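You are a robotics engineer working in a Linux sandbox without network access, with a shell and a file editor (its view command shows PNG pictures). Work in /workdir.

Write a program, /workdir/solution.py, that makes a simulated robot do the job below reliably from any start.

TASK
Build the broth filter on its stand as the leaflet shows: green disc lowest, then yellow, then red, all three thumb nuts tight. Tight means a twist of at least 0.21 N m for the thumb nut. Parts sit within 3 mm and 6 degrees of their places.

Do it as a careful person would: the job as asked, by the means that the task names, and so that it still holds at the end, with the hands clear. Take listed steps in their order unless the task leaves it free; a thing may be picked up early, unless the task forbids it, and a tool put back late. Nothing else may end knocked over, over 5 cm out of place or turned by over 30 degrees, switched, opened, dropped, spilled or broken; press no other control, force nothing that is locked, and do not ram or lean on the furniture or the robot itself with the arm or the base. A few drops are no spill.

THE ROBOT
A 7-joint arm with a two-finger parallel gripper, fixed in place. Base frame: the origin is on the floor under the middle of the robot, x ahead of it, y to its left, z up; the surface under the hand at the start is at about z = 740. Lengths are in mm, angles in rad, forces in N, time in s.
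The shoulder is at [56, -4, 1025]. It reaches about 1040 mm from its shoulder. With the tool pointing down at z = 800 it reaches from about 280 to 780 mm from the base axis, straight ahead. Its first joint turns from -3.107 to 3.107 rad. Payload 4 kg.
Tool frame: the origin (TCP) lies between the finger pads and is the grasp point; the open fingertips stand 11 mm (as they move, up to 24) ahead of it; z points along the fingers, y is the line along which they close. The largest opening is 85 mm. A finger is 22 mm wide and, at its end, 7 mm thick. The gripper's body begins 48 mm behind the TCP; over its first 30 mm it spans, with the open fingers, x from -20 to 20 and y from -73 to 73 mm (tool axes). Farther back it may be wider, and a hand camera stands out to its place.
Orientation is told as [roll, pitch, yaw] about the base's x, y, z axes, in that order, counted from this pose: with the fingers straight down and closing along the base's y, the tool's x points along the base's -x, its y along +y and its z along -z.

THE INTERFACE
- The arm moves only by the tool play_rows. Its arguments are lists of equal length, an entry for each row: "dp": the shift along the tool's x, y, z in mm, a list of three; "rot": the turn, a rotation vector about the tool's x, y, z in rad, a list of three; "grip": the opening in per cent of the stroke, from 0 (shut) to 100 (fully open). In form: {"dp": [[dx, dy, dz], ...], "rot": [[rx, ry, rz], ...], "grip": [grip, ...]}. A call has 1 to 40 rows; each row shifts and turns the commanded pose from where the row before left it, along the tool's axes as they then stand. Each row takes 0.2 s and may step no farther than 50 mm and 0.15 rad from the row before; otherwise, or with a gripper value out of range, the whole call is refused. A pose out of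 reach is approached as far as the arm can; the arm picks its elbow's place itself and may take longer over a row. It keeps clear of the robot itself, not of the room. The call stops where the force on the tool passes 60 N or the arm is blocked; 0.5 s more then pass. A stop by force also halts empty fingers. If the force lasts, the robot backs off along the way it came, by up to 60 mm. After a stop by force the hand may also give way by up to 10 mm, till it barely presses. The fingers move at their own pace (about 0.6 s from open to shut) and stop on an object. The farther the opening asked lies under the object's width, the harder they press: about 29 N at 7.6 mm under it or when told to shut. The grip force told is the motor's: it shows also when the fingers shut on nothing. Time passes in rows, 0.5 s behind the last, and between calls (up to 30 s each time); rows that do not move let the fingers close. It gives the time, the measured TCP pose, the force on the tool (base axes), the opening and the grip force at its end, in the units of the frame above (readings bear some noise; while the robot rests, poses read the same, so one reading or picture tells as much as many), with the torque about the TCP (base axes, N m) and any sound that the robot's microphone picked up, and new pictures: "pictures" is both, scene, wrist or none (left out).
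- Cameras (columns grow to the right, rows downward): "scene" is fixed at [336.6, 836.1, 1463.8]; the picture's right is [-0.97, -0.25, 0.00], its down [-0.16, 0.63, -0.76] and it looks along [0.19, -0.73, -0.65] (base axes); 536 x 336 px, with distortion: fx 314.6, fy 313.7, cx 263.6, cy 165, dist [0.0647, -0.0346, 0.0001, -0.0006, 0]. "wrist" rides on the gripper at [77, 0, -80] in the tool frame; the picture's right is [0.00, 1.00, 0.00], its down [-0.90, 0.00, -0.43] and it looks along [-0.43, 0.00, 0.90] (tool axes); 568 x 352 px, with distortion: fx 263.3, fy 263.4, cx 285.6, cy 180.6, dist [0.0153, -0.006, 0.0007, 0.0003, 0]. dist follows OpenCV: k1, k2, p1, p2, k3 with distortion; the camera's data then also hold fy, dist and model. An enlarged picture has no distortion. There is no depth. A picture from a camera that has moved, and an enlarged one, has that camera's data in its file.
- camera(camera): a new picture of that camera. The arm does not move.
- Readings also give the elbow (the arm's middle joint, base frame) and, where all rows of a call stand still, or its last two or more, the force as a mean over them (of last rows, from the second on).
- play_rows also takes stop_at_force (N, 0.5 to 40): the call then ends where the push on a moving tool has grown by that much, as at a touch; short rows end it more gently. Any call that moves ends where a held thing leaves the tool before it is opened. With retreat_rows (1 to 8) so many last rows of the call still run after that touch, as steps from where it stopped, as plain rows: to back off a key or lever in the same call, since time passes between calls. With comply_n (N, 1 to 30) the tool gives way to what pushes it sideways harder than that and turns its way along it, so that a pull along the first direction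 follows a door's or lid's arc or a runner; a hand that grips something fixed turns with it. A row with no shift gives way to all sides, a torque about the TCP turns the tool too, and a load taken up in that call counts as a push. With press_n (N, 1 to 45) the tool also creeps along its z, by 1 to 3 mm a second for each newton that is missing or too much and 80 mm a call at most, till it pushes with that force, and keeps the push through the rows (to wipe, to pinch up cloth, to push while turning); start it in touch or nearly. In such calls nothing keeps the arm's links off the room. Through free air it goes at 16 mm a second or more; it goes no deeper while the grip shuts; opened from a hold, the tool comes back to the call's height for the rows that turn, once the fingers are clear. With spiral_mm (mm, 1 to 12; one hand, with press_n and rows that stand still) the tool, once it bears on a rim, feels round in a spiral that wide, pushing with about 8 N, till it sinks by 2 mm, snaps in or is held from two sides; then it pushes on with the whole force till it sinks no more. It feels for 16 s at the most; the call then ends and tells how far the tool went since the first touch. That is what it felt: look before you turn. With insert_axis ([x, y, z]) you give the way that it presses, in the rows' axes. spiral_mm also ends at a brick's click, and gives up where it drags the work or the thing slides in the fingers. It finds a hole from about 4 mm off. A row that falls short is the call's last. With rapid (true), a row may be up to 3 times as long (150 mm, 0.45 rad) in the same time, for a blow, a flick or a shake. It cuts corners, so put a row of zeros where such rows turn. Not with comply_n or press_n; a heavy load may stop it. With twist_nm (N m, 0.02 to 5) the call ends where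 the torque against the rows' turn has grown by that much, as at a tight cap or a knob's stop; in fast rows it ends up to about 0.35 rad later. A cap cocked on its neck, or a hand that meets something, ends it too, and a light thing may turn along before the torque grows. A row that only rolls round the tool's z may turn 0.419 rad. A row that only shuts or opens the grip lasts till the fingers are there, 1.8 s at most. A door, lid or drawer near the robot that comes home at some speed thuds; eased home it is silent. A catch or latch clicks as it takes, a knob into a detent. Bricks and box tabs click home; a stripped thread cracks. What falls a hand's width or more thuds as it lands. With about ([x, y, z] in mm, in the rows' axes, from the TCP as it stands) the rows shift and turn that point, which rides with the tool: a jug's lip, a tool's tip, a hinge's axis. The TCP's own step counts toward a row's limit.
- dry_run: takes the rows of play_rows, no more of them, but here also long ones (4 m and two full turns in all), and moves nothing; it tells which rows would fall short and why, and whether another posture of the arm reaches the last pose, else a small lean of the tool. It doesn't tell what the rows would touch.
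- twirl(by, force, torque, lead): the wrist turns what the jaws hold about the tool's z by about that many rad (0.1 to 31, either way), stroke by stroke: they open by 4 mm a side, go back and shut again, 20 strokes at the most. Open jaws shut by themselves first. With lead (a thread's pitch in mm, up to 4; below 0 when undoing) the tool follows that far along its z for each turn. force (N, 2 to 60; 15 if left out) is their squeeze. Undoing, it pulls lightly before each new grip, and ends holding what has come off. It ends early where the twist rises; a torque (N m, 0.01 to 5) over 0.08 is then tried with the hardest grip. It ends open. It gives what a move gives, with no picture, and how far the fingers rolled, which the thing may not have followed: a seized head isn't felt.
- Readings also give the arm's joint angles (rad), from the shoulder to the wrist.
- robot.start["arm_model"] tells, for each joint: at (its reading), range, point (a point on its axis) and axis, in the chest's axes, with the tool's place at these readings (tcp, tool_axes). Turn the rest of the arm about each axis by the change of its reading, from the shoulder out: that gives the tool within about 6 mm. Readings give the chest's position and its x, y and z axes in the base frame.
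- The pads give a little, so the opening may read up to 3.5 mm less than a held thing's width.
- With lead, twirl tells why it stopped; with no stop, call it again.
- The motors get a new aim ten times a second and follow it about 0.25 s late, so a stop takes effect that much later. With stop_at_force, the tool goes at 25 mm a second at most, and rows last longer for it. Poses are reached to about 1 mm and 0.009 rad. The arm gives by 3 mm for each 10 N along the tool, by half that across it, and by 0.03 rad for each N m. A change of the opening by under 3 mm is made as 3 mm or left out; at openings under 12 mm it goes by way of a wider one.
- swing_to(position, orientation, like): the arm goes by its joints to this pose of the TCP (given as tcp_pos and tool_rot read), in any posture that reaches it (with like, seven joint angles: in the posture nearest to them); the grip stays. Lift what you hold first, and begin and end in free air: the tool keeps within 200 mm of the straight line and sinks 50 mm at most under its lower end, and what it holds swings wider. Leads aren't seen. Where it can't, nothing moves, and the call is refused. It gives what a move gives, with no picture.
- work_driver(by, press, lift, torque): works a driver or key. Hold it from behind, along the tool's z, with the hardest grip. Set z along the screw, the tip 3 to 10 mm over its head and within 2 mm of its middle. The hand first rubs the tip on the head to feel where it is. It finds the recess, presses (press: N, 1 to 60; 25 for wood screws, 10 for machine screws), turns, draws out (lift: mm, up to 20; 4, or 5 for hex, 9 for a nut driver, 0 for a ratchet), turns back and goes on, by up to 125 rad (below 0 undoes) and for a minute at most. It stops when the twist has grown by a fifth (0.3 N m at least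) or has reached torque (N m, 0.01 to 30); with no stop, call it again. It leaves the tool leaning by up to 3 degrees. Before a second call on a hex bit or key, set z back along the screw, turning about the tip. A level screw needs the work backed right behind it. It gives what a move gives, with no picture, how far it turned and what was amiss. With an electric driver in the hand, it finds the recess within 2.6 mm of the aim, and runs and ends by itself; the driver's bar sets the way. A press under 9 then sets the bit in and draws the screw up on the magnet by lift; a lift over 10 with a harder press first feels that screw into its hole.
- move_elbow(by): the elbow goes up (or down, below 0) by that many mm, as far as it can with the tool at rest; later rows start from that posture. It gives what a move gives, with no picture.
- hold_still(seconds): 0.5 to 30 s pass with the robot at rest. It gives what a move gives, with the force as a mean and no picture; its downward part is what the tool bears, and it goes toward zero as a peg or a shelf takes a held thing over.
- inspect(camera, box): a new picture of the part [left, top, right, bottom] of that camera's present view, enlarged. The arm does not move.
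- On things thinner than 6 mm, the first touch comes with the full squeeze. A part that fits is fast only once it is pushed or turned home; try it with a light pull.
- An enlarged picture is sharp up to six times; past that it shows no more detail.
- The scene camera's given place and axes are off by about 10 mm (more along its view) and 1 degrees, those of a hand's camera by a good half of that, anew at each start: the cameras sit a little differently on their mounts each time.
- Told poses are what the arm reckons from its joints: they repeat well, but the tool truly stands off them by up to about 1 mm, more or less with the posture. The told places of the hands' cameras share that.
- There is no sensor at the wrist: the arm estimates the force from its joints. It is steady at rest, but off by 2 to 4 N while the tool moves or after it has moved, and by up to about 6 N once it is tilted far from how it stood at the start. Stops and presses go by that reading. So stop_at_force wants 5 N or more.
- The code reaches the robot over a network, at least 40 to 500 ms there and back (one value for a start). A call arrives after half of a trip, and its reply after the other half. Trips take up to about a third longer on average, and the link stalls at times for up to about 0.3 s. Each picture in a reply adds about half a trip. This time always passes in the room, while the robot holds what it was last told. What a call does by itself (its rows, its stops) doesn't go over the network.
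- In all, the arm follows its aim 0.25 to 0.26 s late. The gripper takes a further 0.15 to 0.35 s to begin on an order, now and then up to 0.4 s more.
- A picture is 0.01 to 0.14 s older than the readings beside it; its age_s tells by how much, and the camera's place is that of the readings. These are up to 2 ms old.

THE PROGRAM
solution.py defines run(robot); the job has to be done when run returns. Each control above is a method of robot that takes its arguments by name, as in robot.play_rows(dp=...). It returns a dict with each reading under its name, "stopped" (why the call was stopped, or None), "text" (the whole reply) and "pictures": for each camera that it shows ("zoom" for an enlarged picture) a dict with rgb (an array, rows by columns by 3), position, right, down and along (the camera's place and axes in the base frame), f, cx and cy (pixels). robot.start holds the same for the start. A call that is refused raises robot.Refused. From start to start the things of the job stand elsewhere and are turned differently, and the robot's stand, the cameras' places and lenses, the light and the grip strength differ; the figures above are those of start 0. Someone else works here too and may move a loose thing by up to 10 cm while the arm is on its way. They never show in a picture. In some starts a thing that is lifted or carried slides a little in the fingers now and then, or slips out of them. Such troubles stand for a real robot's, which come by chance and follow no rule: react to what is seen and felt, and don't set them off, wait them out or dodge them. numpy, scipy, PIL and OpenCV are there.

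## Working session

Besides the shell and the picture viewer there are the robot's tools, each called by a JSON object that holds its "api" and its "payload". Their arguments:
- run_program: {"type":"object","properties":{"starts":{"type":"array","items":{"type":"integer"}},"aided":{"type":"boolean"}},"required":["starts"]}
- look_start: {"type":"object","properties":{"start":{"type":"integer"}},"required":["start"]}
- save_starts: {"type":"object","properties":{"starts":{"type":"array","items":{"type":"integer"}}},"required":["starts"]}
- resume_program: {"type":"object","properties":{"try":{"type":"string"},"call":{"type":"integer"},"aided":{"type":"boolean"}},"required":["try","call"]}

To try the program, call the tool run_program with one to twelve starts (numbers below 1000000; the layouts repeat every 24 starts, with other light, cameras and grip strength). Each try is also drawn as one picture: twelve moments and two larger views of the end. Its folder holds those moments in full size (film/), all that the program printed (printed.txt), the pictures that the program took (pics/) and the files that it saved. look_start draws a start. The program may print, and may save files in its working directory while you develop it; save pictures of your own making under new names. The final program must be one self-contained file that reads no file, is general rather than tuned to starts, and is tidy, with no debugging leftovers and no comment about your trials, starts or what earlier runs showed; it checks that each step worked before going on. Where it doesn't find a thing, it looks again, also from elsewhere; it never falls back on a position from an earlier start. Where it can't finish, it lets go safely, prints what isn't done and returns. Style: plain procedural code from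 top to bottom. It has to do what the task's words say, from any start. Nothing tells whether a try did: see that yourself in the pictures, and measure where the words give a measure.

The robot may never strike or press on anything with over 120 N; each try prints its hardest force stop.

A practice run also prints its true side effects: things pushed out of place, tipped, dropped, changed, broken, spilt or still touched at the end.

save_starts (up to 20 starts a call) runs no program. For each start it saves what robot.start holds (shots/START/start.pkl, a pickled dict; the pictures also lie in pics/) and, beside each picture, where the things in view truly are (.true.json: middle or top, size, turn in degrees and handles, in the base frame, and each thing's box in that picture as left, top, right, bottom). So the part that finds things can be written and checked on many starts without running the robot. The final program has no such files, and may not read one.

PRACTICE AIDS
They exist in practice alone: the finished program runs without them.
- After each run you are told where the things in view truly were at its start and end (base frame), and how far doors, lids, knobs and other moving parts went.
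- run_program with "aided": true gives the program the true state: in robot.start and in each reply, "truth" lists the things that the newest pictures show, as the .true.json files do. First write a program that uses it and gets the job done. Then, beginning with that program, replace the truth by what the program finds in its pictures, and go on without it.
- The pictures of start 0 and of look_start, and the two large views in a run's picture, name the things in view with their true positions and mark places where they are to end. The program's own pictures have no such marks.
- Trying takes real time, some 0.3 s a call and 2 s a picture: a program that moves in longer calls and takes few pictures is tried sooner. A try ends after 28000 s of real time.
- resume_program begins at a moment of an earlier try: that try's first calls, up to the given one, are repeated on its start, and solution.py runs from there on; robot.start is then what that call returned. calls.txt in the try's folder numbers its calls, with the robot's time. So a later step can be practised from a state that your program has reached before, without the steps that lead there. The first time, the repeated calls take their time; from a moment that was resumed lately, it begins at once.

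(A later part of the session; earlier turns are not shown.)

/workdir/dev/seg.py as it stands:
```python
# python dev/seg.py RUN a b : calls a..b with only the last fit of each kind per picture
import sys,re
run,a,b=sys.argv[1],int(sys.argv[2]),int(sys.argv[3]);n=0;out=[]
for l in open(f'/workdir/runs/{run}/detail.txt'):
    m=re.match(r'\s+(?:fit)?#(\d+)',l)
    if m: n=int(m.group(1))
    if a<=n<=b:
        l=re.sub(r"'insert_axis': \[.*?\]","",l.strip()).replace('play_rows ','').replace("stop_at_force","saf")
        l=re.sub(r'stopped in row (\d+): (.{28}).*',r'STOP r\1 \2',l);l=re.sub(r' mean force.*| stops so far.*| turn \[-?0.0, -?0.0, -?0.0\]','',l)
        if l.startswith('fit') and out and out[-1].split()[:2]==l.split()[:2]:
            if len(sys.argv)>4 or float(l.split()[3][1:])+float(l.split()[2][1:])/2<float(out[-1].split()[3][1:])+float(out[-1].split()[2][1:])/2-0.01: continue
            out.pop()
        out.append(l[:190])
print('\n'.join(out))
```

{"api": "run_program", "payload": {"starts": [57,58,59,60,61,62,63,64,65,66], "aided": true}}

```text
start 57: the program ran to its end; ended at 1739 s after 969 calls; force stops 0; side effects: bf seal0 on the floor; picture: runs/046_start57/film.png
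truly, at the start (base frame, mm): filter stand middle [400.0, 274.0, 874.0], turned 135.0 degrees; steel beaker middle [454.0, 544.0, 781.0], turned 96.0 degrees; funnel plate middle [515.0, 90.0, 753.0], turned -46.0 degrees; seal ring middle [205.0, 308.0, 749.0], turned -39.0 degrees; fine filter disc middle [154.0, 572.0, 753.0], turned -50.0 degrees; seal ring middle [288.0, 444.0, 749.0], turned -74.0 degrees; medium filter disc middle [142.0, 404.0, 753.0], turned 71.0 degrees; seal ring middle [43.0, 502.0, 749.0], turned -51.0 degrees; coarse filter disc middle [495.0, 402.0, 753.0], turned 80.0 degrees; seal ring middle [344.0, 699.0, 749.0], turned 101.0 degrees; filter hopper middle [619.0, 220.0, 769.0], turned -40.0 degrees; long sleeve middle [675.0, -35.0, 794.0], turned -44.0 degrees; thick washer middle [843.0, 46.0, 744.0], turned -139.0 degrees; long sleeve middle [713.0, 4.0, 794.0], turned -44.0 degrees; thick washer middle [578.0, -50.0, 744.0], turned -169.0 degrees; long sleeve middle [751.0, 44.0, 794.0], turned -44.0 degrees
truly, at the end (base frame, mm): filter stand middle [400.0, 274.0, 874.0], turned 135.0 degrees; steel beaker middle [411.0, 285.0, 799.0], turned -19.0 degrees; funnel plate middle [405.0, 303.0, 862.0], turned 15.0 degrees; fine filter disc middle [410.0, 285.0, 891.0], turned 5.0 degrees; seal ring middle [410.0, 285.0, 876.0], turned -98.0 degrees; medium filter disc middle [410.0, 285.0, 920.0], turned 37.0 degrees; seal ring middle [411.0, 285.0, 905.0], turned -113.0 degrees; coarse filter disc middle [410.0, 284.0, 949.0], turned 86.0 degrees; seal ring middle [410.0, 285.0, 934.0], turned 147.0 degrees; filter hopper middle [619.0, 220.0, 769.0], turned -40.0 degrees; long sleeve middle [356.0, 231.0, 806.0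], turned 86.0 degrees; thick washer middle [843.0, 46.0, 744.0], turned -139.0 degrees; long sleeve middle [483.0, 265.0, 806.0], turned 12.0 degrees; thick washer middle [578.0, -50.0, 744.0], turned -169.0 degrees; long sleeve middle [391.0, 358.0, 806.0], turned -31.0 degrees; thick washer middle [749.0, 137.0, 744.0], turned 180.0 degrees
#138 funnel: the funnel is not where it was; trying again.
#168 funnel: the funnel is not in the fingers; trying again.
#218 ring: the ring is not in the fingers; trying again.
#538 ring: no ring was found; trying again.
#967 ring: no ring was found; trying again.
#967 STOPPED no ring was found
#969 cpu 617 calls 970

start 58: the program ran to its end; ended at 1860 s after 1052 calls; force stops 0; side effects: none; picture: runs/046_start58/film.png
truly, at the start (base frame, mm): filter stand middle [443.0, 341.0, 874.0], turned -46.0 degrees; steel beaker middle [329.0, 534.0, 781.0], turned 160.0 degrees; funnel plate middle [486.0, 91.0, 753.0], turned -41.0 degrees; seal ring middle [261.0, 263.0, 749.0], turned -90.0 degrees; fine filter disc middle [142.0, 558.0, 753.0], turned -42.0 degrees; seal ring middle [216.0, 488.0, 749.0], turned -45.0 degrees; medium filter disc middle [125.0, 405.0, 753.0], turned -65.0 degrees; seal ring middle [34.0, 473.0, 749.0], turned -46.0 degrees; coarse filter disc middle [295.0, 419.0, 753.0], turned -127.0 degrees; seal ring middle [293.0, 657.0, 749.0], turned 45.0 degrees; filter hopper middle [601.0, 213.0, 769.0], turned -50.0 degrees; long sleeve middle [683.0, -17.0, 794.0], turned -46.0 degrees; thick washer middle [516.0, -36.0, 744.0], turned -48.0 degrees; long sleeve middle [723.0, 21.0, 794.0], turned -46.0 degrees; thick washer middle [644.0, -86.0, 744.0], turned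 165.0 degrees; long sleeve middle [762.0, 59.0, 794.0], turned -46.0 degrees
truly, at the end (base frame, mm): filter stand middle [443.0, 341.0, 874.0], turned -46.0 degrees; steel beaker middle [433.0, 331.0, 799.0], turned 85.0 degrees; funnel plate middle [446.0, 343.0, 862.0], turned -46.0 degrees; seal ring middle [433.0, 330.0, 876.0], turned -158.0 degrees; fine filter disc middle [433.0, 330.0, 891.0], turned -59.0 degrees; seal ring middle [433.0, 330.0, 934.0], turned -79.0 degrees; medium filter disc middle [433.0, 329.0, 920.0], turned -161.0 degrees; seal ring middle [433.0, 329.0, 905.0], turned -64.0 degrees; coarse filter disc middle [433.0, 329.0, 949.0], turned -176.0 degrees; filter hopper middle [601.0, 213.0, 769.0], turned -50.0 degrees; long sleeve middle [487.0, 384.0, 806.0], turned 66.0 degrees; thick washer middle [516.0, -36.0, 744.0], turned -48.0 degrees; long sleeve middle [360.0, 352.0, 806.0], turned -137.0 degrees; thick washer middle [644.0, -86.0, 744.0], turned 165.0 degrees; long sleeve middle [450.0, 256.0, 806.0], turned 156.0 degrees; thick washer middle [722.0, -102.0, 744.0], turned 30.0 degrees
#388 ring: the ring is not in the fingers; trying again.
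#470 ring: the ring is not where it was; trying again.
#659 ring: no ring was found; trying again.
#1049 ring: no ring was found; trying again.
#1049 STOPPED no ring was found
#1051 cpu 631 calls 1052

start 59: the program ran to its end; ended at 1693 s after 669 calls; force stops 0; side effects: none; picture: runs/046_start59/film.png
truly, at the start (base frame, mm): filter stand middle [489.0, 293.0, 874.0], turned -39.0 degrees; steel beaker middle [564.0, 465.0, 781.0], turned -64.0 degrees; funnel plate middle [510.0, 22.0, 753.0], turned -48.0 degrees; seal ring middle [381.0, 143.0, 749.0], turned -31.0 degrees; fine filter disc middle [254.0, 609.0, 753.0], turned -48.0 degrees; seal ring middle [328.0, 405.0, 749.0], turned -41.0 degrees; medium filter disc middle [181.0, 349.0, 753.0], turned -47.0 degrees; seal ring middle [108.0, 454.0, 749.0], turned -39.0 degrees; coarse filter disc middle [255.0, 268.0, 753.0], turned -145.0 degrees; seal ring middle [427.0, 581.0, 749.0], turned -180.0 degrees; filter hopper middle [668.0, 195.0, 769.0], turned -43.0 degrees; long sleeve middle [690.0, -118.0, 794.0], turned -50.0 degrees; thick washer middle [621.0, 82.0, 744.0], turned -51.0 degrees; long sleeve middle [732.0, -82.0, 794.0], turned -50.0 degrees; thick washer middle [636.0, -107.0, 751.0], turned -33.0 degrees; long sleeve middle [774.0, -47.0, 794.0], turned -50.0 degrees
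truly, at the end (base frame, mm): filter stand middle [485.0, 292.0, 874.0], turned -40.0 degrees; steel beaker middle [476.0, 281.0, 799.0], turned 97.0 degrees; funnel plate middle [488.0, 296.0, 862.0], turned -39.0 degrees; seal ring middle [476.0, 281.0, 876.0], turned -12.0 degrees; seal ring middle [476.0, 281.0, 934.0], turned -110.0 degrees; seal ring middle [476.0, 281.0, 905.0], turned -58.0 degrees; coarse filter disc middle [476.0, 281.0, 949.0], turned -144.0 degrees; seal ring middle [476.0, 281.0, 963.0], turned 100.0 degrees; filter hopper middle [488.0, 295.0, 994.0], turned -39.0 degrees; thick washer middle [524.0, 339.0, 991.0], turned -26.0 degrees; long sleeve middle [401.0, 293.0, 806.0], turned -149.0 degrees; thick washer middle [401.0, 292.0, 990.0], turned -24.0 degrees; long sleeve middle [502.0, 209.0, 806.0], turned 126.0 degrees; thick washer middle [502.0, 209.0, 990.0], turned 85.0 degrees; thumb nut middle [524.0, 339.0, 1003.0], turned -103.0 degrees; thumb nut middle [502.0, 209.0, 1002.0], turned 47.0 degrees
#665 DONE
#669 cpu 190 calls 670

start 60: the program ran to its end; ended at 1253 s after 575 calls; force stops 0; side effects: none; picture: runs/046_start60/film.png
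truly, at the start (base frame, mm): filter stand middle [530.0, -176.0, 874.0], turned 77.0 degrees; steel beaker middle [374.0, -262.0, 781.0], turned 178.0 degrees; funnel plate middle [345.0, -401.0, 753.0], turned -92.0 degrees; seal ring middle [334.0, -163.0, 749.0], turned -173.0 degrees; fine filter disc middle [475.0, 193.0, 753.0], turned -102.0 degrees; seal ring middle [448.0, 92.0, 749.0], turned -90.0 degrees; medium filter disc middle [336.0, 66.0, 753.0], turned 145.0 degrees; seal ring middle [370.0, 221.0, 749.0], turned -83.0 degrees; coarse filter disc middle [501.0, -12.0, 753.0], turned -174.0 degrees; seal ring middle [724.0, -38.0, 749.0], turned 85.0 degrees; filter hopper middle [524.0, -389.0, 769.0], turned -165.0 degrees; long sleeve middle [383.0, -613.0, 794.0], turned -90.0 degrees; thick washer middle [594.0, -541.0, 744.0], turned 7.0 degrees; long sleeve middle [438.0, -613.0, 794.0], turned -90.0 degrees; thick washer middle [341.0, -664.0, 744.0], turned -75.0 degrees; long sleeve middle [493.0, -613.0, 794.0], turned -90.0 degrees
truly, at the end (base frame, mm): filter stand middle [530.0, -177.0, 874.0], turned 76.0 degrees; steel beaker middle [545.0, -181.0, 799.0], turned -157.0 degrees; funnel plate middle [557.0, -168.0, 862.0], turned -44.0 degrees; seal ring middle [544.0, -182.0, 876.0], turned -179.0 degrees; seal ring middle [543.0, -182.0, 934.0], turned -147.0 degrees; seal ring middle [543.0, -183.0, 905.0], turned -159.0 degrees; coarse filter disc middle [544.0, -182.0, 949.0], turned 132.0 degrees; seal ring middle [543.0, -182.0, 963.0], turned 109.0 degrees; filter hopper middle [549.0, -200.0, 994.0], turned -164.0 degrees; long sleeve middle [471.0, -162.0, 806.0], turned 179.0 degrees; thick washer middle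 [597.0, -127.0, 991.0], turned -124.0 degrees; long sleeve middle [564.0, -254.0, 806.0], turned -12.0 degrees; thick washer middle [564.0, -254.0, 991.0], turned 130.0 degrees; long sleeve middle [598.0, -127.0, 806.0], turned -81.0 degrees; thick washer middle [471.0, -163.0, 990.0], turned -138.0 degrees; thumb nut middle [471.0, -162.0, 1002.0], turned -140.0 degrees
#299 washer: the washer is not where it was; trying again.
#573 DONE
#575 cpu 142 calls 576

start 61: the program ran to its end; ended at 1286 s after 565 calls; force stops 0; side effects: none; picture: runs/046_start61/film.png
truly, at the start (base frame, mm): filter stand middle [381.0, 331.0, 874.0], turned -45.0 degrees; steel beaker middle [247.0, 413.0, 781.0], turned 149.0 degrees; funnel plate middle [477.0, 109.0, 753.0], turned -47.0 degrees; seal ring middle [261.0, 242.0, 749.0], turned -140.0 degrees; fine filter disc middle [379.0, 536.0, 753.0], turned -46.0 degrees; seal ring middle [174.0, 501.0, 749.0], turned -33.0 degrees; medium filter disc middle [103.0, 420.0, 753.0], turned -53.0 degrees; seal ring middle [17.0, 521.0, 749.0], turned -154.0 degrees; coarse filter disc middle [417.0, 674.0, 753.0], turned 149.0 degrees; seal ring middle [310.0, 617.0, 749.0], turned -60.0 degrees; filter hopper middle [577.0, 256.0, 769.0], turned -147.0 degrees; long sleeve middle [634.0, -21.0, 794.0], turned -45.0 degrees; thick washer middle [365.0, 80.0, 744.0], turned 42.0 degrees; long sleeve middle [672.0, 18.0, 794.0], turned -45.0 degrees; thick washer middle [572.0, -28.0, 744.0], turned -108.0 degrees; long sleeve middle [711.0, 57.0, 794.0], turned -45.0 degrees
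truly, at the end (base frame, mm): filter stand middle [367.0, 332.0, 874.0], turned -46.0 degrees; funnel plate middle [338.0, 327.0, 862.0], turned 74.0 degrees; seal ring middle [357.0, 322.0, 876.0], turned -98.0 degrees; seal ring middle [357.0, 322.0, 905.0], turned -79.0 degrees; seal ring middle [356.0, 322.0, 934.0], turned -179.0 degrees; coarse filter disc middle [356.0, 322.0, 949.0], turned 154.0 degrees; seal ring middle [355.0, 322.0, 963.0], turned -53.0 degrees; filter hopper middle [361.0, 302.0, 994.0], turned -166.0 degrees; long sleeve middle [411.0, 374.0, 806.0], turned 139.0 degrees; thick washer middle [411.0, 374.0, 990.0], turned 65.0 degrees; long sleeve middle [284.0, 343.0, 806.0], turned -125.0 degrees; thick washer middle [375.0, 248.0, 991.0], turned -58.0 degrees; long sleeve middle [375.0, 247.0, 806.0], turned 168.0 degrees; thick washer middle [284.0, 342.0, 991.0], turned -163.0 degrees; thumb nut middle [375.0, 248.0, 1003.0], turned 114.0 degrees; thumb nut middle [284.0, 342.0, 1003.0], turned 107.0 degrees
#439 nut: the nut is not on its rod; trying again.
#563 DONE
#565 cpu 161 calls 566

start 62: the program ran to its end; ended at 1715 s after 737 calls; force stops 0; side effects: none; picture: runs/046_start62/film.png
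truly, at the start (base frame, mm): filter stand middle [376.0, 410.0, 874.0], turned 41.0 degrees; steel beaker middle [398.0, 641.0, 781.0], turned 110.0 degrees; funnel plate middle [414.0, 160.0, 753.0], turned -165.0 degrees; seal ring middle [185.0, 427.0, 749.0], turned -132.0 degrees; fine filter disc middle [61.0, 621.0, 753.0], turned -30.0 degrees; seal ring middle [258.0, 534.0, 749.0], turned -79.0 degrees; medium filter disc middle [36.0, 463.0, 753.0], turned -42.0 degrees; seal ring middle [-42.0, 554.0, 749.0], turned 124.0 degrees; coarse filter disc middle [229.0, 314.0, 753.0], turned -165.0 degrees; seal ring middle [308.0, 718.0, 749.0], turned -130.0 degrees; filter hopper middle [531.0, 303.0, 769.0], turned -45.0 degrees; long sleeve middle [623.0, 10.0, 794.0], turned -44.0 degrees; thick washer middle [312.0, 246.0, 744.0], turned -177.0 degrees; long sleeve middle [661.0, 50.0, 794.0], turned -44.0 degrees; thick washer middle [776.0, 171.0, 744.0], turned -146.0 degrees; long sleeve middle [700.0, 89.0, 794.0], turned -44.0 degrees
truly, at the end (base frame, mm): filter stand middle [376.0, 410.0, 874.0], turned 41.0 degrees; steel beaker middle [386.0, 399.0, 799.0], turned 100.0 degrees; funnel plate middle [406.0, 403.0, 862.0], turned -79.0 degrees; seal ring middle [388.0, 399.0, 876.0], turned -139.0 degrees; fine filter disc middle [387.0, 399.0, 891.0], turned 69.0 degrees; seal ring middle [388.0, 399.0, 934.0], turned -119.0 degrees; medium filter disc middle [388.0, 399.0, 920.0], turned -63.0 degrees; seal ring middle [388.0, 399.0, 905.0], turned 64.0 degrees; coarse filter disc middle [388.0, 399.0, 949.0], turned -154.0 degrees; seal ring middle [388.0, 399.0, 963.0], turned -160.0 degrees; filter hopper middle [406.0, 402.0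, 993.0], turned -79.0 degrees; long sleeve middle [337.0, 457.0, 806.0], turned -44.0 degrees; thick washer middle [337.0, 456.0, 990.0], turned -66.0 degrees; long sleeve middle [361.0, 327.0, 806.0], turned 128.0 degrees; thick washer middle [461.0, 412.0, 990.0], turned -6.0 degrees; long sleeve middle [461.0, 412.0, 806.0], turned 173.0 degrees
#733 DONE
#737 cpu 193 calls 738

start 63: the program ran to its end; ended at 2758 s after 1254 calls; force stops 0; side effects: none; picture: runs/046_start63/film.png
truly, at the start (base frame, mm): filter stand middle [418.0, 442.0, 874.0], turned -38.0 degrees; steel beaker middle [393.0, 687.0, 781.0], turned -148.0 degrees; funnel plate middle [462.0, 190.0, 753.0], turned 44.0 degrees; seal ring middle [184.0, 414.0, 749.0], turned 149.0 degrees; fine filter disc middle [84.0, 641.0, 753.0], turned -37.0 degrees; seal ring middle [248.0, 564.0, 749.0], turned -24.0 degrees; medium filter disc middle [102.0, 513.0, 753.0], turned -46.0 degrees; seal ring middle [-4.0, 581.0, 749.0], turned -54.0 degrees; coarse filter disc middle [289.0, 322.0, 753.0], turned 54.0 degrees; seal ring middle [277.0, 743.0, 749.0], turned 119.0 degrees; filter hopper middle [591.0, 318.0, 769.0], turned -44.0 degrees; long sleeve middle [634.0, 50.0, 794.0], turned -45.0 degrees; thick washer middle [624.0, 185.0, 756.0], turned -85.0 degrees; long sleeve middle [672.0, 89.0, 794.0], turned -45.0 degrees; thick washer middle [799.0, 118.0, 744.0], turned 8.0 degrees; long sleeve middle [711.0, 128.0, 794.0], turned -45.0 degrees
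truly, at the end (base frame, mm): filter stand middle [418.0, 442.0, 874.0], turned -38.0 degrees; steel beaker middle [421.0, 723.0, 772.0], turned 141.0 degrees; funnel plate middle [462.0, 190.0, 753.0], turned 44.0 degrees; seal ring middle [184.0, 414.0, 749.0], turned 149.0 degrees; fine filter disc middle [84.0, 641.0, 753.0], turned -37.0 degrees; seal ring middle [248.0, 564.0, 749.0], turned -24.0 degrees; medium filter disc middle [88.0, 522.0, 753.0], turned -46.0 degrees; seal ring middle [-4.0, 581.0, 749.0], turned -54.0 degrees; coarse filter disc middle [289.0, 322.0, 753.0], turned 54.0 degrees; seal ring middle [277.0, 743.0, 749.0], turned 119.0 degrees; filter hopper middle [591.0, 318.0, 769.0], turned -44.0 degrees; long sleeve middle [455.0, 490.0, 806.0], turned 114.0 degrees; thick washer middle [624.0, 185.0, 756.0], turned -86.0 degrees; long sleeve middle [334.0, 440.0, 806.0], turned -119.0 degrees; thick washer middle [799.0, 118.0, 744.0], turned 8.0 degrees; long sleeve middle [438.0, 359.0, 806.0], turned 165.0 degrees
#133 beaker: the beaker is not in the fingers; trying again.
#311 beaker: no beaker was found; trying again.
#784 beaker: the beaker is not where it was; trying again.
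#1250 beaker: no beaker was found; trying again.
#1250 STOPPED no beaker was found
#1252 cpu 755 calls 1253

start 64: the program ran to its end; ended at 1440 s after 623 calls; force stops 0; side effects: none; picture: runs/046_start64/film.png
truly, at the start (base frame, mm): filter stand middle [409.0, 347.0, 874.0], turned 48.0 degrees; steel beaker middle [366.0, 587.0, 781.0], turned 26.0 degrees; funnel plate middle [446.0, 128.0, 753.0], turned -46.0 degrees; seal ring middle [217.0, 380.0, 749.0], turned 24.0 degrees; fine filter disc middle [150.0, 567.0, 753.0], turned -50.0 degrees; seal ring middle [293.0, 486.0, 749.0], turned -85.0 degrees; medium filter disc middle [97.0, 423.0, 753.0], turned -61.0 degrees; seal ring middle [25.0, 517.0, 749.0], turned -39.0 degrees; coarse filter disc middle [293.0, 216.0, 753.0], turned -138.0 degrees; seal ring middle [244.0, 732.0, 749.0], turned -48.0 degrees; filter hopper middle [576.0, 233.0, 769.0], turned -42.0 degrees; long sleeve middle [642.0, -41.0, 794.0], turned -34.0 degrees; thick washer middle [529.0, -46.0, 744.0], turned 27.0 degrees; long sleeve middle [673.0, 4.0, 794.0], turned -34.0 degrees; thick washer middle [788.0, -1.0, 744.0], turned -92.0 degrees; long sleeve middle [703.0, 50.0, 794.0], turned -34.0 degrees
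truly, at the end (base frame, mm): filter stand middle [408.0, 348.0, 874.0], turned 47.0 degrees; steel beaker middle [419.0, 338.0, 799.0], turned -77.0 degrees; funnel plate middle [405.0, 351.0, 862.0], turned 47.0 degrees; seal ring middle [419.0, 339.0, 876.0], turned -40.0 degrees; fine filter disc middle [418.0, 339.0, 891.0], turned -51.0 degrees; seal ring middle [420.0, 339.0, 934.0], turned -91.0 degrees; medium filter disc middle [419.0, 339.0, 919.0], turned -64.0 degrees; seal ring middle [419.0, 339.0, 905.0], turned -104.0 degrees; coarse filter disc middle [420.0, 339.0, 948.0], turned -171.0 degrees; seal ring middle [420.0, 338.0, 963.0], turned 21.0 degrees; filter hopper middle [438.0, 343.0, 993.0], turned -73.0 degrees; long sleeve middle [364.0, 390.0, 806.0], turned -120.0 degrees; thick washer middle [365.0, 389.0, 990.0], turned 135.0 degrees; long sleeve middle [401.0, 264.0, 806.0], turned 50.0 degrees; thick washer middle [492.0, 359.0, 990.0], turned 115.0 degrees; thick washer middle [402.0, 263.0, 990.0], turned 31.0 degrees
#187 green: the green is not where it was; trying again.
#621 DONE
#623 cpu 174 calls 624

start 65: the program ran to its end; ended at 1707 s after 709 calls; force stops 0; side effects: none; picture: runs/046_start65/film.png
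truly, at the start (base frame, mm): filter stand middle [486.0, -94.0, 874.0], turned -91.0 degrees; steel beaker middle [653.0, -12.0, 781.0], turned 1.0 degrees; funnel plate middle [338.0, -337.0, 753.0], turned 165.0 degrees; seal ring middle [325.0, -93.0, 749.0], turned -171.0 degrees; fine filter disc middle [472.0, 230.0, 753.0], turned 153.0 degrees; seal ring middle [455.0, 89.0, 749.0], turned 155.0 degrees; medium filter disc middle [330.0, 128.0, 753.0], turned 90.0 degrees; seal ring middle [316.0, 262.0, 749.0], turned -99.0 degrees; coarse filter disc middle [298.0, 18.0, 753.0], turned -91.0 degrees; seal ring middle [595.0, 208.0, 749.0], turned -118.0 degrees; filter hopper middle [537.0, -354.0, 769.0], turned -76.0 degrees; long sleeve middle [385.0, -568.0, 794.0], turned -89.0 degrees; thick washer middle [369.0, -172.0, 744.0], turned 169.0 degrees; long sleeve middle [440.0, -567.0, 794.0], turned -89.0 degrees; thick washer middle [408.0, -456.0, 751.0], turned 166.0 degrees; long sleeve middle [494.0, -567.0, 794.0], turned -89.0 degrees
truly, at the end (base frame, mm): filter stand middle [484.0, -95.0, 874.0], turned -93.0 degrees; steel beaker middle [470.0, -95.0, 799.0], turned 98.0 degrees; funnel plate middle [460.0, -110.0, 862.0], turned 147.0 degrees; seal ring middle [470.0, -94.0, 876.0], turned -134.0 degrees; seal ring middle [471.0, -93.0, 934.0], turned 141.0 degrees; seal ring middle [471.0, -94.0, 905.0], turned -125.0 degrees; coarse filter disc middle [470.0, -93.0, 949.0], turned -125.0 degrees; seal ring middle [470.0, -93.0, 963.0], turned -161.0 degrees; filter hopper middle [488.0, -94.0, 993.0], turned -93.0 degrees; long sleeve middle [546.0, -99.0, 806.0], turned -159.0 degrees; long sleeve middle [435.0, -27.0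, 806.0], turned -161.0 degrees; thick washer middle [435.0, -26.0, 990.0], turned 122.0 degrees; long sleeve middle [428.0, -157.0, 806.0], turned -100.0 degrees; thick washer middle [428.0, -157.0, 991.0], turned 17.0 degrees; thumb nut middle [545.0, -98.0, 1002.0], turned 36.0 degrees; thumb nut middle [428.0, -158.0, 1003.0], turned -97.0 degrees
#707 DONE
#709 cpu 196 calls 710

start 66: the program ran to its end; ended at 1273 s after 605 calls; force stops 0; side effects: none; picture: runs/046_start66/film.png
truly, at the start (base frame, mm): filter stand middle [318.0, 495.0, 874.0], turned 137.0 degrees; steel beaker middle [428.0, 662.0, 781.0], turned 52.0 degrees; funnel plate middle [422.0, 168.0, 753.0], turned -39.0 degrees; seal ring middle [225.0, 360.0, 749.0], turned -117.0 degrees; fine filter disc middle [85.0, 637.0, 753.0], turned -38.0 degrees; seal ring middle [142.0, 544.0, 749.0], turned -36.0 degrees; medium filter disc middle [108.0, 433.0, 753.0], turned -50.0 degrees; seal ring middle [4.0, 494.0, 749.0], turned 128.0 degrees; coarse filter disc middle [312.0, 273.0, 753.0], turned 146.0 degrees; seal ring middle [310.0, 705.0, 749.0], turned -141.0 degrees; filter hopper middle [566.0, 289.0, 769.0], turned -55.0 degrees; long sleeve middle [598.0, 14.0, 794.0], turned -45.0 degrees; thick washer middle [678.0, 5.0, 744.0], turned -179.0 degrees; long sleeve middle [637.0, 53.0, 794.0], turned -45.0 degrees; thick washer middle [565.0, 45.0, 756.0], turned -78.0 degrees; long sleeve middle [676.0, 92.0, 794.0], turned -45.0 degrees
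truly, at the end (base frame, mm): filter stand middle [319.0, 493.0, 874.0], turned 136.0 degrees; steel beaker middle [330.0, 504.0, 799.0], turned 38.0 degrees; funnel plate middle [326.0, 523.0, 862.0], turned 16.0 degrees; seal ring middle [331.0, 505.0, 876.0], turned -60.0 degrees; fine filter disc middle [332.0, 505.0, 891.0], turned 38.0 degrees; seal ring middle [331.0, 505.0, 934.0], turned -60.0 degrees; medium filter disc middle [331.0, 505.0, 920.0], turned -85.0 degrees; seal ring middle [331.0, 505.0, 905.0], turned 74.0 degrees; coarse filter disc middle [331.0, 505.0, 948.0], turned 143.0 degrees; seal ring middle [331.0, 504.0, 963.0], turned 166.0 degrees; filter hopper middle [325.0, 522.0, 993.0], turned 15.0 degrees; long sleeve middle [277.0, 450.0, 806.0], turned 61.0 degrees; thick washer middle [310.0, 577.0, 990.0], turned -161.0 degrees; long sleeve middle [404.0, 485.0, 806.0], turned 61.0 degrees; thick washer middle [277.0, 449.0, 990.0], turned -122.0 degrees; long sleeve middle [310.0, 577.0, 806.0], turned 9.0 degrees
#603 DONE
#605 cpu 154 calls 606
```

```bash
cd /workdir; python dev/seg.py 046_start57 205 222 | cut -c1-200; echo; python dev/seg.py 046_start57 160 170 | cut -c1-200; echo ----58; python dev/seg.py 046_start58 378 392 | cut -c1-200; grep -n 'conf \|study \|!!' runs/046_start58/detail.txt | sed -n 1,60p | cut -c1-190 | tail -32
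```

```text
#205 t473.0 n32 {'saf': 13} p[409.4, 284.6, 876.8] F[1.2, -2.4, 3.5] g71.6 q3=-0.243
#206 t474.6 n1  p[409.3, 284.6, 876.8] F[1.5, -1.5, -0.4] g84.8 q3=-0.243
#207 t476.5 n3  p[409.1, 284.1, 912.3] F[0.7, -0.5, 0.0] g84.8 q3=-0.255
fit#208 funnel q0.54 e0.54 at [409.0, 284.5, 849.1] moved [0.1, -0.1, 0.1] turn [0.1, -0.0, 0.0]
== 5 call 208 t 476.5
#209 t482.9 n12  p[166.7, 319.8, 822.0] F[-0.4, -0.8, 0.3] g21.6 q3=-0.375
fit#210 ring q0.69 e0.69 at [203.7, 307.8, 740.0] moved [-0.1, -0.2, 0.0]
#211 t484.5 n3  p[167.3, 321.0, 790.2] F[-1.2, -0.3, 0.9] g21.6 q3=-0.311
fit#212 ring q0.66 e0.71 at [203.6, 307.7, 740.0] moved [-0.0, -0.1, 0.0]
#213 t486.0 n4 {'saf': 9} p[167.2, 321.1, 776.2] F[0.1, 0.0, 1.6] g21.6 q3=-0.279
#214 t487.2 n1  p[167.2, 321.2, 776.0] F[0.1, 0.0, 1.6] g6.0 q3=-0.279
#215 t488.6 n4  p[167.3, 321.2, 811.4] F[0.3, -0.7, -0.5] g6.0 q3=-0.354
fit#216 ring q0.74 e0.78 at [203.1, 307.5, 775.0] moved [0.1, -0.1, -0.1] turn [-0.0, -0.1, -0.0]
#217 t491.2 n6  p[274.9, 417.5, 858.1] F[-1.9, -1.3, 0.8] g6.0 q3=-0.358
#218 t494.5 n21  p[378.4, 356.2, 1090.5] F[-0.7, -1.1, 0.3] g0.0 q3=-0.18 heard: thud | STOP r14 the held thing left the tool
!! ring: the ring is not in the fingers; trying again.
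#219 t495.7 n1  p[378.4, 356.0, 1090.3] F[-0.7, -0.9, 0.6] g8.1 q3=-0.18
#220 t496.5 n1  p[378.4, 356.0, 1110.9] F[-0.5, -2.3, -1.0] g8.1 q3=-0.18 heard: thud
#221 t499.8 n13  p[407.0, 297.1, 1131.1] F[-0.1, -1.3, -0.4] g8.1 q3=0.168

#160 t368.6 n21  p[446.0, 53.1, 820.6] F[1.6, -1.8, 0.9] g85.2 q3=0.747
fit#161 funnel q0.57 e0.66 at [446.6, 53.1, 740.0] moved [0.2, 0.1, 0.0] turn [0.0, -0.0, -0.1]
#162 t370.4 n3  p[446.9, 52.9, 789.0] F[1.0, -1.2, 0.3] g85.2 q3=0.691
fit#163 funnel q0.44 e0.65 at [446.6, 53.0, 740.0] moved [-0.0, -0.1, 0.0]
#164 t372.8 n6 {'saf': 9} p[446.5, 53.2, 767.5] F[1.0, -1.0, 1.5] g85.2 q3=0.637
#165 t374.6 n1  p[446.7, 53.3, 767.7] F[0.4, -0.9, 2.4] g71.6 q3=0.637
#166 t376.0 n4  p[446.9, 53.2, 803.8] F[0.9, -1.9, -1.2] g71.6 q3=0.714
fit#167 funnel q0.42 e0.61 at [446.4, 51.9, 776.2] moved [-0.0, -0.0, 0.0]
#168 t378.5 n3  p[451.4, 57.0, 851.3] F[-0.3, -0.1, -0.8] g56.4 q3=0.815 STOP r3 the held thing left the tool
!! funnel: the funnel is not in the fingers; trying again.
#169 t379.9 n1  p[451.4, 56.9, 851.3] F[-0.3, 0.2, -0.9] g64.4 q3=0.813
#170 t380.6 n1  p[451.4, 56.9, 871.9] F[-0.2, -0.7, -2.0] g64.4 q3=0.845
----58
fit#378 red q0.52 e0.75 at [431.8, 331.7, 936.1] moved [-0.0, 0.0, 0.1] turn [-0.5, 0.3, 0.0]
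== 11 call 378 t 657.1
#379 t665.7 n15  p[298.4, 621.4, 821.0] F[-0.6, -0.8, 0.4] g21.6 q3=0.237
fit#380 ring q0.52 e0.63 at [291.1, 659.1, 740.0] moved [-0.4, 0.0, 0.0]
#381 t667.1 n3  p[297.6, 621.1, 789.9] F[1.2, -0.7, -0.6] g21.6 q3=0.23
fit#382 ring q0.61 e0.67 at [290.9, 659.1, 740.0] moved [-0.2, -0.0, 0.0]
#383 t668.8 n4 {'saf': 9} p[298.0, 621.0, 776.2] F[0.1, -0.2, 0.4] g21.6 q3=0.223
#384 t670.0 n1  p[297.8, 621.0, 776.2] F[0.1, -0.1, 0.5] g6.1 q3=0.223
#385 t672.1 n4  p[298.1, 621.6, 809.8] F[0.8, 0.3, 1.3] g6.1 q3=0.225
fit#386 ring q0.76 e0.76 at [290.6, 660.5, 772.7] moved [-0.1, 0.1, -0.2] turn [0.1, 0.0, -0.0]
#387 t675.0 n6  p[269.2, 495.6, 860.1] F[1.6, -1.5, 0.5] g6.1 q3=0.229
#388 t678.9 n15  p[459.7, 303.6, 1038.6] F[-0.1, -1.3, -0.5] g0.0 q3=0.19 heard: thud | STOP r15 the held thing left the tool
!! ring: the ring is not in the fingers; trying again.
#389 t680.0 n1  p[459.6, 303.9, 1038.2] F[0.3, -1.5, 0.0] g7.9 q3=0.192
#390 t680.8 n1  p[459.3, 303.9, 1058.3] F[1.1, -1.2, -0.5] g7.9 q3=0.19
#391 t685.1 n18  p[429.6, 344.8, 1131.0] F[0.2, 0.6, 1.2] g7.9 q3=0.679
725:   conf ring [264.0, 118.0, 782.0] tilt 92 False
727:   conf ring [266.0, 114.0, 782.0] tilt 93 False
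731:   conf ring [429.0, 325.0, 981.0] tilt 16 False
733:   conf ring [432.0, 328.0, 981.0] tilt 14 False
740:   conf ring [216.0, 226.0, 781.0] tilt 62 False
742:   conf ring [213.0, 225.0, 781.0] tilt 71 False
748:   conf ring [429.0, 325.0, 982.0] tilt 18 False
750:   conf ring [432.0, 326.0, 982.0] tilt 15 False
783:   conf ring [438.0, -3.0, 782.0] tilt 73 False
785:   conf ring [438.0, -2.0, 782.0] tilt 76 False
793:!! ring: no ring was found; trying again.
812:   conf ring [430.0, 326.0, 978.0] tilt 10 False
814:   conf ring [432.0, 330.0, 978.0] tilt 9 False
824:   conf ring [180.0, 217.0, 782.0] tilt 85 False
826:   conf ring [178.0, 212.0, 782.0] tilt 86 False
830:   conf ring [430.0, 326.0, 979.0] tilt 11 False
832:   conf ring [432.0, 326.0, 979.0] tilt 12 False
861:   conf ring [267.0, 118.0, 782.0] tilt 92 False
863:   conf ring [271.0, 120.0, 782.0] tilt 94 False
868:   conf ring [157.0, 212.0, 782.0] tilt 87 False
871:   conf ring [152.0, 213.0, 782.0] tilt 89 False
913:   conf ring [300.0, 351.0, 806.0] tilt 91 False
915:   conf ring [303.0, 353.0, 806.0] tilt 95 False
932:   conf ring [859.0, 189.0, 782.0] tilt 80 False
935:   conf ring [862.0, 189.0, 782.0] tilt 78 False
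961:   conf ring [892.0, 146.0, 782.0] tilt 88 False
964:   conf ring [889.0, 147.0, 782.0] tilt 89 False
969:   conf ring [413.0, -77.0, 782.0] tilt 79 False
971:   conf ring [409.0, -80.0, 782.0] tilt 74 False
972:!! ring: no ring was found; trying again.
973:!! STOPPED no ring was found
976:!! cpu 631 calls 1052
```

```bash
cd /workdir && python dev/seg.py 046_start63 124 136 | cut -c1-200; grep -n 'conf \|study \|!!' runs/046_start63/detail.txt | cut -c1-190 | tail -22; cat dev/track.py
```

```text
#124 t339.0 n40  p[358.9, 627.8, 1012.9] F[0.2, 0.7, -1.4] g81.9 q3=-0.564
#125 t340.9 n4  p[386.5, 684.1, 881.2] F[1.0, 0.2, -1.0] g81.9 q3=-0.513
fit#126 beaker q0.45 e0.57 at [391.6, 687.1, 740.0] moved [0.0, -0.1, 0.0]
#127 t343.2 n3  p[389.0, 686.1, 848.8] F[-0.4, -0.2, -0.2] g81.9 q3=-0.504
fit#128 beaker q0.43 e0.60 at [391.9, 687.0, 740.0] moved [0.3, -0.1, 0.0]
#129 t346.4 n7 {'saf': 9} p[389.7, 686.1, 819.8] F[1.4, 0.0, -1.3] g81.9 q3=-0.557
#130 t348.4 n1  p[389.7, 685.9, 819.9] F[1.5, -0.4, -1.2] g64.0 q3=-0.557
#131 t350.1 n4  p[389.6, 686.6, 853.9] F[-0.2, 1.5, -2.7] g64.0 q3=-0.56
fit#132 beaker q0.38 e0.58 at [391.6, 687.5, 774.8] moved [-0.1, -0.2, 0.1] turn [-0.1, 0.1, 0.0]
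#133 t353.4 n3  p[357.0, 638.6, 858.8] F[0.3, -0.5, 0.5] g53.0 q3=-0.559 STOP r3 the held thing left the tool
!! beaker: the beaker is not in the fingers; trying again.
#134 t355.4 n1  p[357.1, 638.7, 859.1] F[0.3, -0.6, 0.5] g61.6 q3=-0.559
#135 t356.4 n1  p[357.3, 638.2, 878.4] F[0.3, -0.2, -1.1] g61.6 q3=-0.565
#136 t359.1 swing_to n0  p[356.7, 638.6, 879.2] F[-0.5, 1.2, -1.7] g61.6 q3=-0.04
1000:   conf beaker [659.0, 494.0, 772.0] tilt 90 False
1008:   conf beaker [582.0, 115.0, 786.0] tilt 96 False
1010:   conf beaker [586.0, 114.0, 786.0] tilt 95 False
1026:   conf beaker [101.0, 863.0, 773.0] tilt 93 False
1029:   conf beaker [100.0, 861.0, 773.0] tilt 95 False
1046:   conf beaker [341.0, 116.0, 775.0] tilt 97 False
1048:   conf beaker [340.0, 116.0, 775.0] tilt 97 False
1059:   conf beaker [664.0, 498.0, 773.0] tilt 87 False
1061:   conf beaker [666.0, 501.0, 773.0] tilt 89 False
1068:   conf beaker [662.0, 496.0, 775.0] tilt 90 False
1070:   conf beaker [665.0, 500.0, 774.0] tilt 90 False
1110:   conf beaker [421.0, 722.0, 773.0] tilt 89 False
1112:   conf beaker [421.0, 723.0, 773.0] tilt 89 False
1137:   conf beaker [684.0, 144.0, 793.0] tilt 75 False
1139:   conf beaker [681.0, 144.0, 793.0] tilt 76 False
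1154:   conf beaker [840.0, 254.0, 775.0] tilt 95 False
1157:   conf beaker [840.0, 254.0, 775.0] tilt 95 False
1163:   conf beaker [844.0, 254.0, 772.0] tilt 91 False
1165:   conf beaker [844.0, 253.0, 772.0] tilt 91 False
1166:!! beaker: no beaker was found; trying again.
1167:!! STOPPED no beaker was found
1170:!! cpu 755 calls 1253
# python dev/track.py RUN name [a b]: true places of a kind over time (changes only)
exec(open('/workdir/dev/data.py').read())
LOG,FITS=load('/workdir/runs/'+sys.argv[1]);a,b=(int(sys.argv[3]),int(sys.argv[4])) if len(sys.argv)>3 else (0,9999);seen=[]
for m,name,kw,rep,pics in LOG:
    if pics and m<=b:
        for t in truth_of(rep):
            if KIND.get(t['name'])==sys.argv[2] and not any(np.linalg.norm(np.array(t['centre'])-c)<4 and abs(tl-t['tilt'])<8 for c,tl in seen):
                seen.append((t['centre'],t['tilt']))
                if m>=a: print(m,t['centre'],t['tilt'],t['yaw'])
```

```bash
cd /workdir && python dev/track.py 046_start57 ring 200 2000; echo; python dev/track.py 046_start58 ring 370 2000; echo; python dev/track.py 046_start63 beaker; grep -n 'conf \|study \|!!\|lies' runs/046_start58/detail.txt | cut -c1-170 | head -16;  grep 'conf beaker \[4[12]\|study \|!!' runs/046_start63/detail.txt | cut -c1-170 | head -30
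```

```text
216 [204.0, 308.0, 785.0] 0 -39.0
222 [782.0, 520.0, 42.0] 90 141.0
268 [287.0, 445.0, 785.0] 0 -73.0
270 [410.0, 283.0, 909.0] 1 -98.0
279 [410.0, 286.0, 876.0] 0 -98.0
306 [42.0, 501.0, 784.0] 0 -49.0
309 [411.0, 285.0, 938.0] 0 -113.0
317 [411.0, 285.0, 905.0] 0 -113.0
344 [343.0, 698.0, 784.0] 0 102.0
347 [408.0, 285.0, 967.0] 0 147.0
355 [410.0, 285.0, 934.0] 0 147.0

386 [292.0, 659.0, 783.0] 0 46.0
392 [-30.0, 1288.0, 784.0] 90 153.0

0 [393.0, 687.0, 781.0] 0 -148.0
132 [393.0, 688.0, 815.0] 0 -148.0
138 [421.0, 723.0, 772.0] 90 141.0
142:   conf washer [517.0, -34.0, 743.0] tilt 0 True
143:   conf washer [644.0, -84.0, 743.0] tilt 0 True
144:   conf washer [723.0, -100.0, 743.0] tilt 0 True
145:   conf nut [771.0, -20.0, 748.0] tilt 0 True
146:   conf nut [799.0, 124.0, 748.0] tilt 0 True
150:   conf nut [817.0, 302.0, 754.0] tilt 87 False
152:   conf nut [821.0, 304.0, 754.0] tilt 90 False
158:   conf nut [458.0, 231.0, 752.0] tilt 53 False
160:   conf nut [454.0, 235.0, 752.0] tilt 51 False
166:   conf nut [839.0, 167.0, 753.0] tilt 70 False
168:   conf nut [838.0, 167.0, 754.0] tilt 77 False
172:   conf nut [921.0, 216.0, 753.0] tilt 59 False
176:   conf nut [450.0, -43.0, 754.0] tilt 74 False
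178:   conf nut [447.0, -46.0, 754.0] tilt 73 False
183:   conf nut [353.0, 138.0, 748.0] tilt 0 True
639:!! ring: the ring is not in the fingers; trying again.
!! beaker: the beaker is not in the fingers; trying again.
   conf beaker [421.0, 723.0, 773.0] tilt 89 False
   conf beaker [421.0, 723.0, 773.0] tilt 89 False
   conf beaker [421.0, 723.0, 772.0] tilt 89 False
   conf beaker [421.0, 723.0, 772.0] tilt 89 False
   conf beaker [421.0, 723.0, 773.0] tilt 89 False
   conf beaker [421.0, 723.0, 773.0] tilt 89 False
!! beaker: no beaker was found; trying again.
   conf beaker [421.0, 723.0, 772.0] tilt 89 False
   conf beaker [421.0, 723.0, 772.0] tilt 89 False
   conf beaker [420.0, 723.0, 772.0] tilt 89 False
   conf beaker [421.0, 723.0, 772.0] tilt 89 False
   conf beaker [421.0, 723.0, 772.0] tilt 89 False
   conf beaker [421.0, 723.0, 772.0] tilt 89 False
   conf beaker [421.0, 723.0, 773.0] tilt 89 False
   conf beaker [421.0, 723.0, 773.0] tilt 89 False
   conf beaker [421.0, 723.0, 772.0] tilt 89 False
   conf beaker [421.0, 723.0, 772.0] tilt 89 False
   conf beaker [421.0, 724.0, 772.0] tilt 90 False
   conf beaker [421.0, 723.0, 772.0] tilt 90 False
   conf beaker [421.0, 722.0, 773.0] tilt 89 False
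   conf beaker [421.0, 722.0, 773.0] tilt 89 False
   study beaker [104.9, 516.8, 752.6] tilt 171 True true [([421.0, 723.0, 772.0], [729.0, 815.0], 90)]
   study beaker [97.1, 513.0, 733.7] tilt 169 True true [([421.0, 723.0, 772.0], [729.0, 815.0], 90)]
   study beaker [88.5, 524.5, 754.7] tilt 166 True true [([421.0, 723.0, 772.0], [729.0, 815.0], 90)]
   study beaker [83.2, 521.5, 733.2] tilt 170 True true [([421.0, 723.0, 772.0], [729.0, 815.0], 90)]
   study beaker [84.6, 520.8, 733.2] tilt 171 True true [([421.0, 723.0, 772.0], [729.0, 815.0], 90)]
   study beaker [85.0, 521.3, 733.8] tilt 171 True true [([421.0, 723.0, 772.0], [729.0, 815.0], 90)]
!! beaker: the beaker is not where it was; trying again.
   study yellow [87.1, 522.2, 753.0] tilt 0 True true [([88.0, 522.0, 753.0], [740.0, 766.0], 0)]
```

```bash
cd /workdir && python dev/pics.py 3 0.7 046_start58:392 :394 :396 :398 :402 :408 :470 :476 :482
```

```text
(no output)
```

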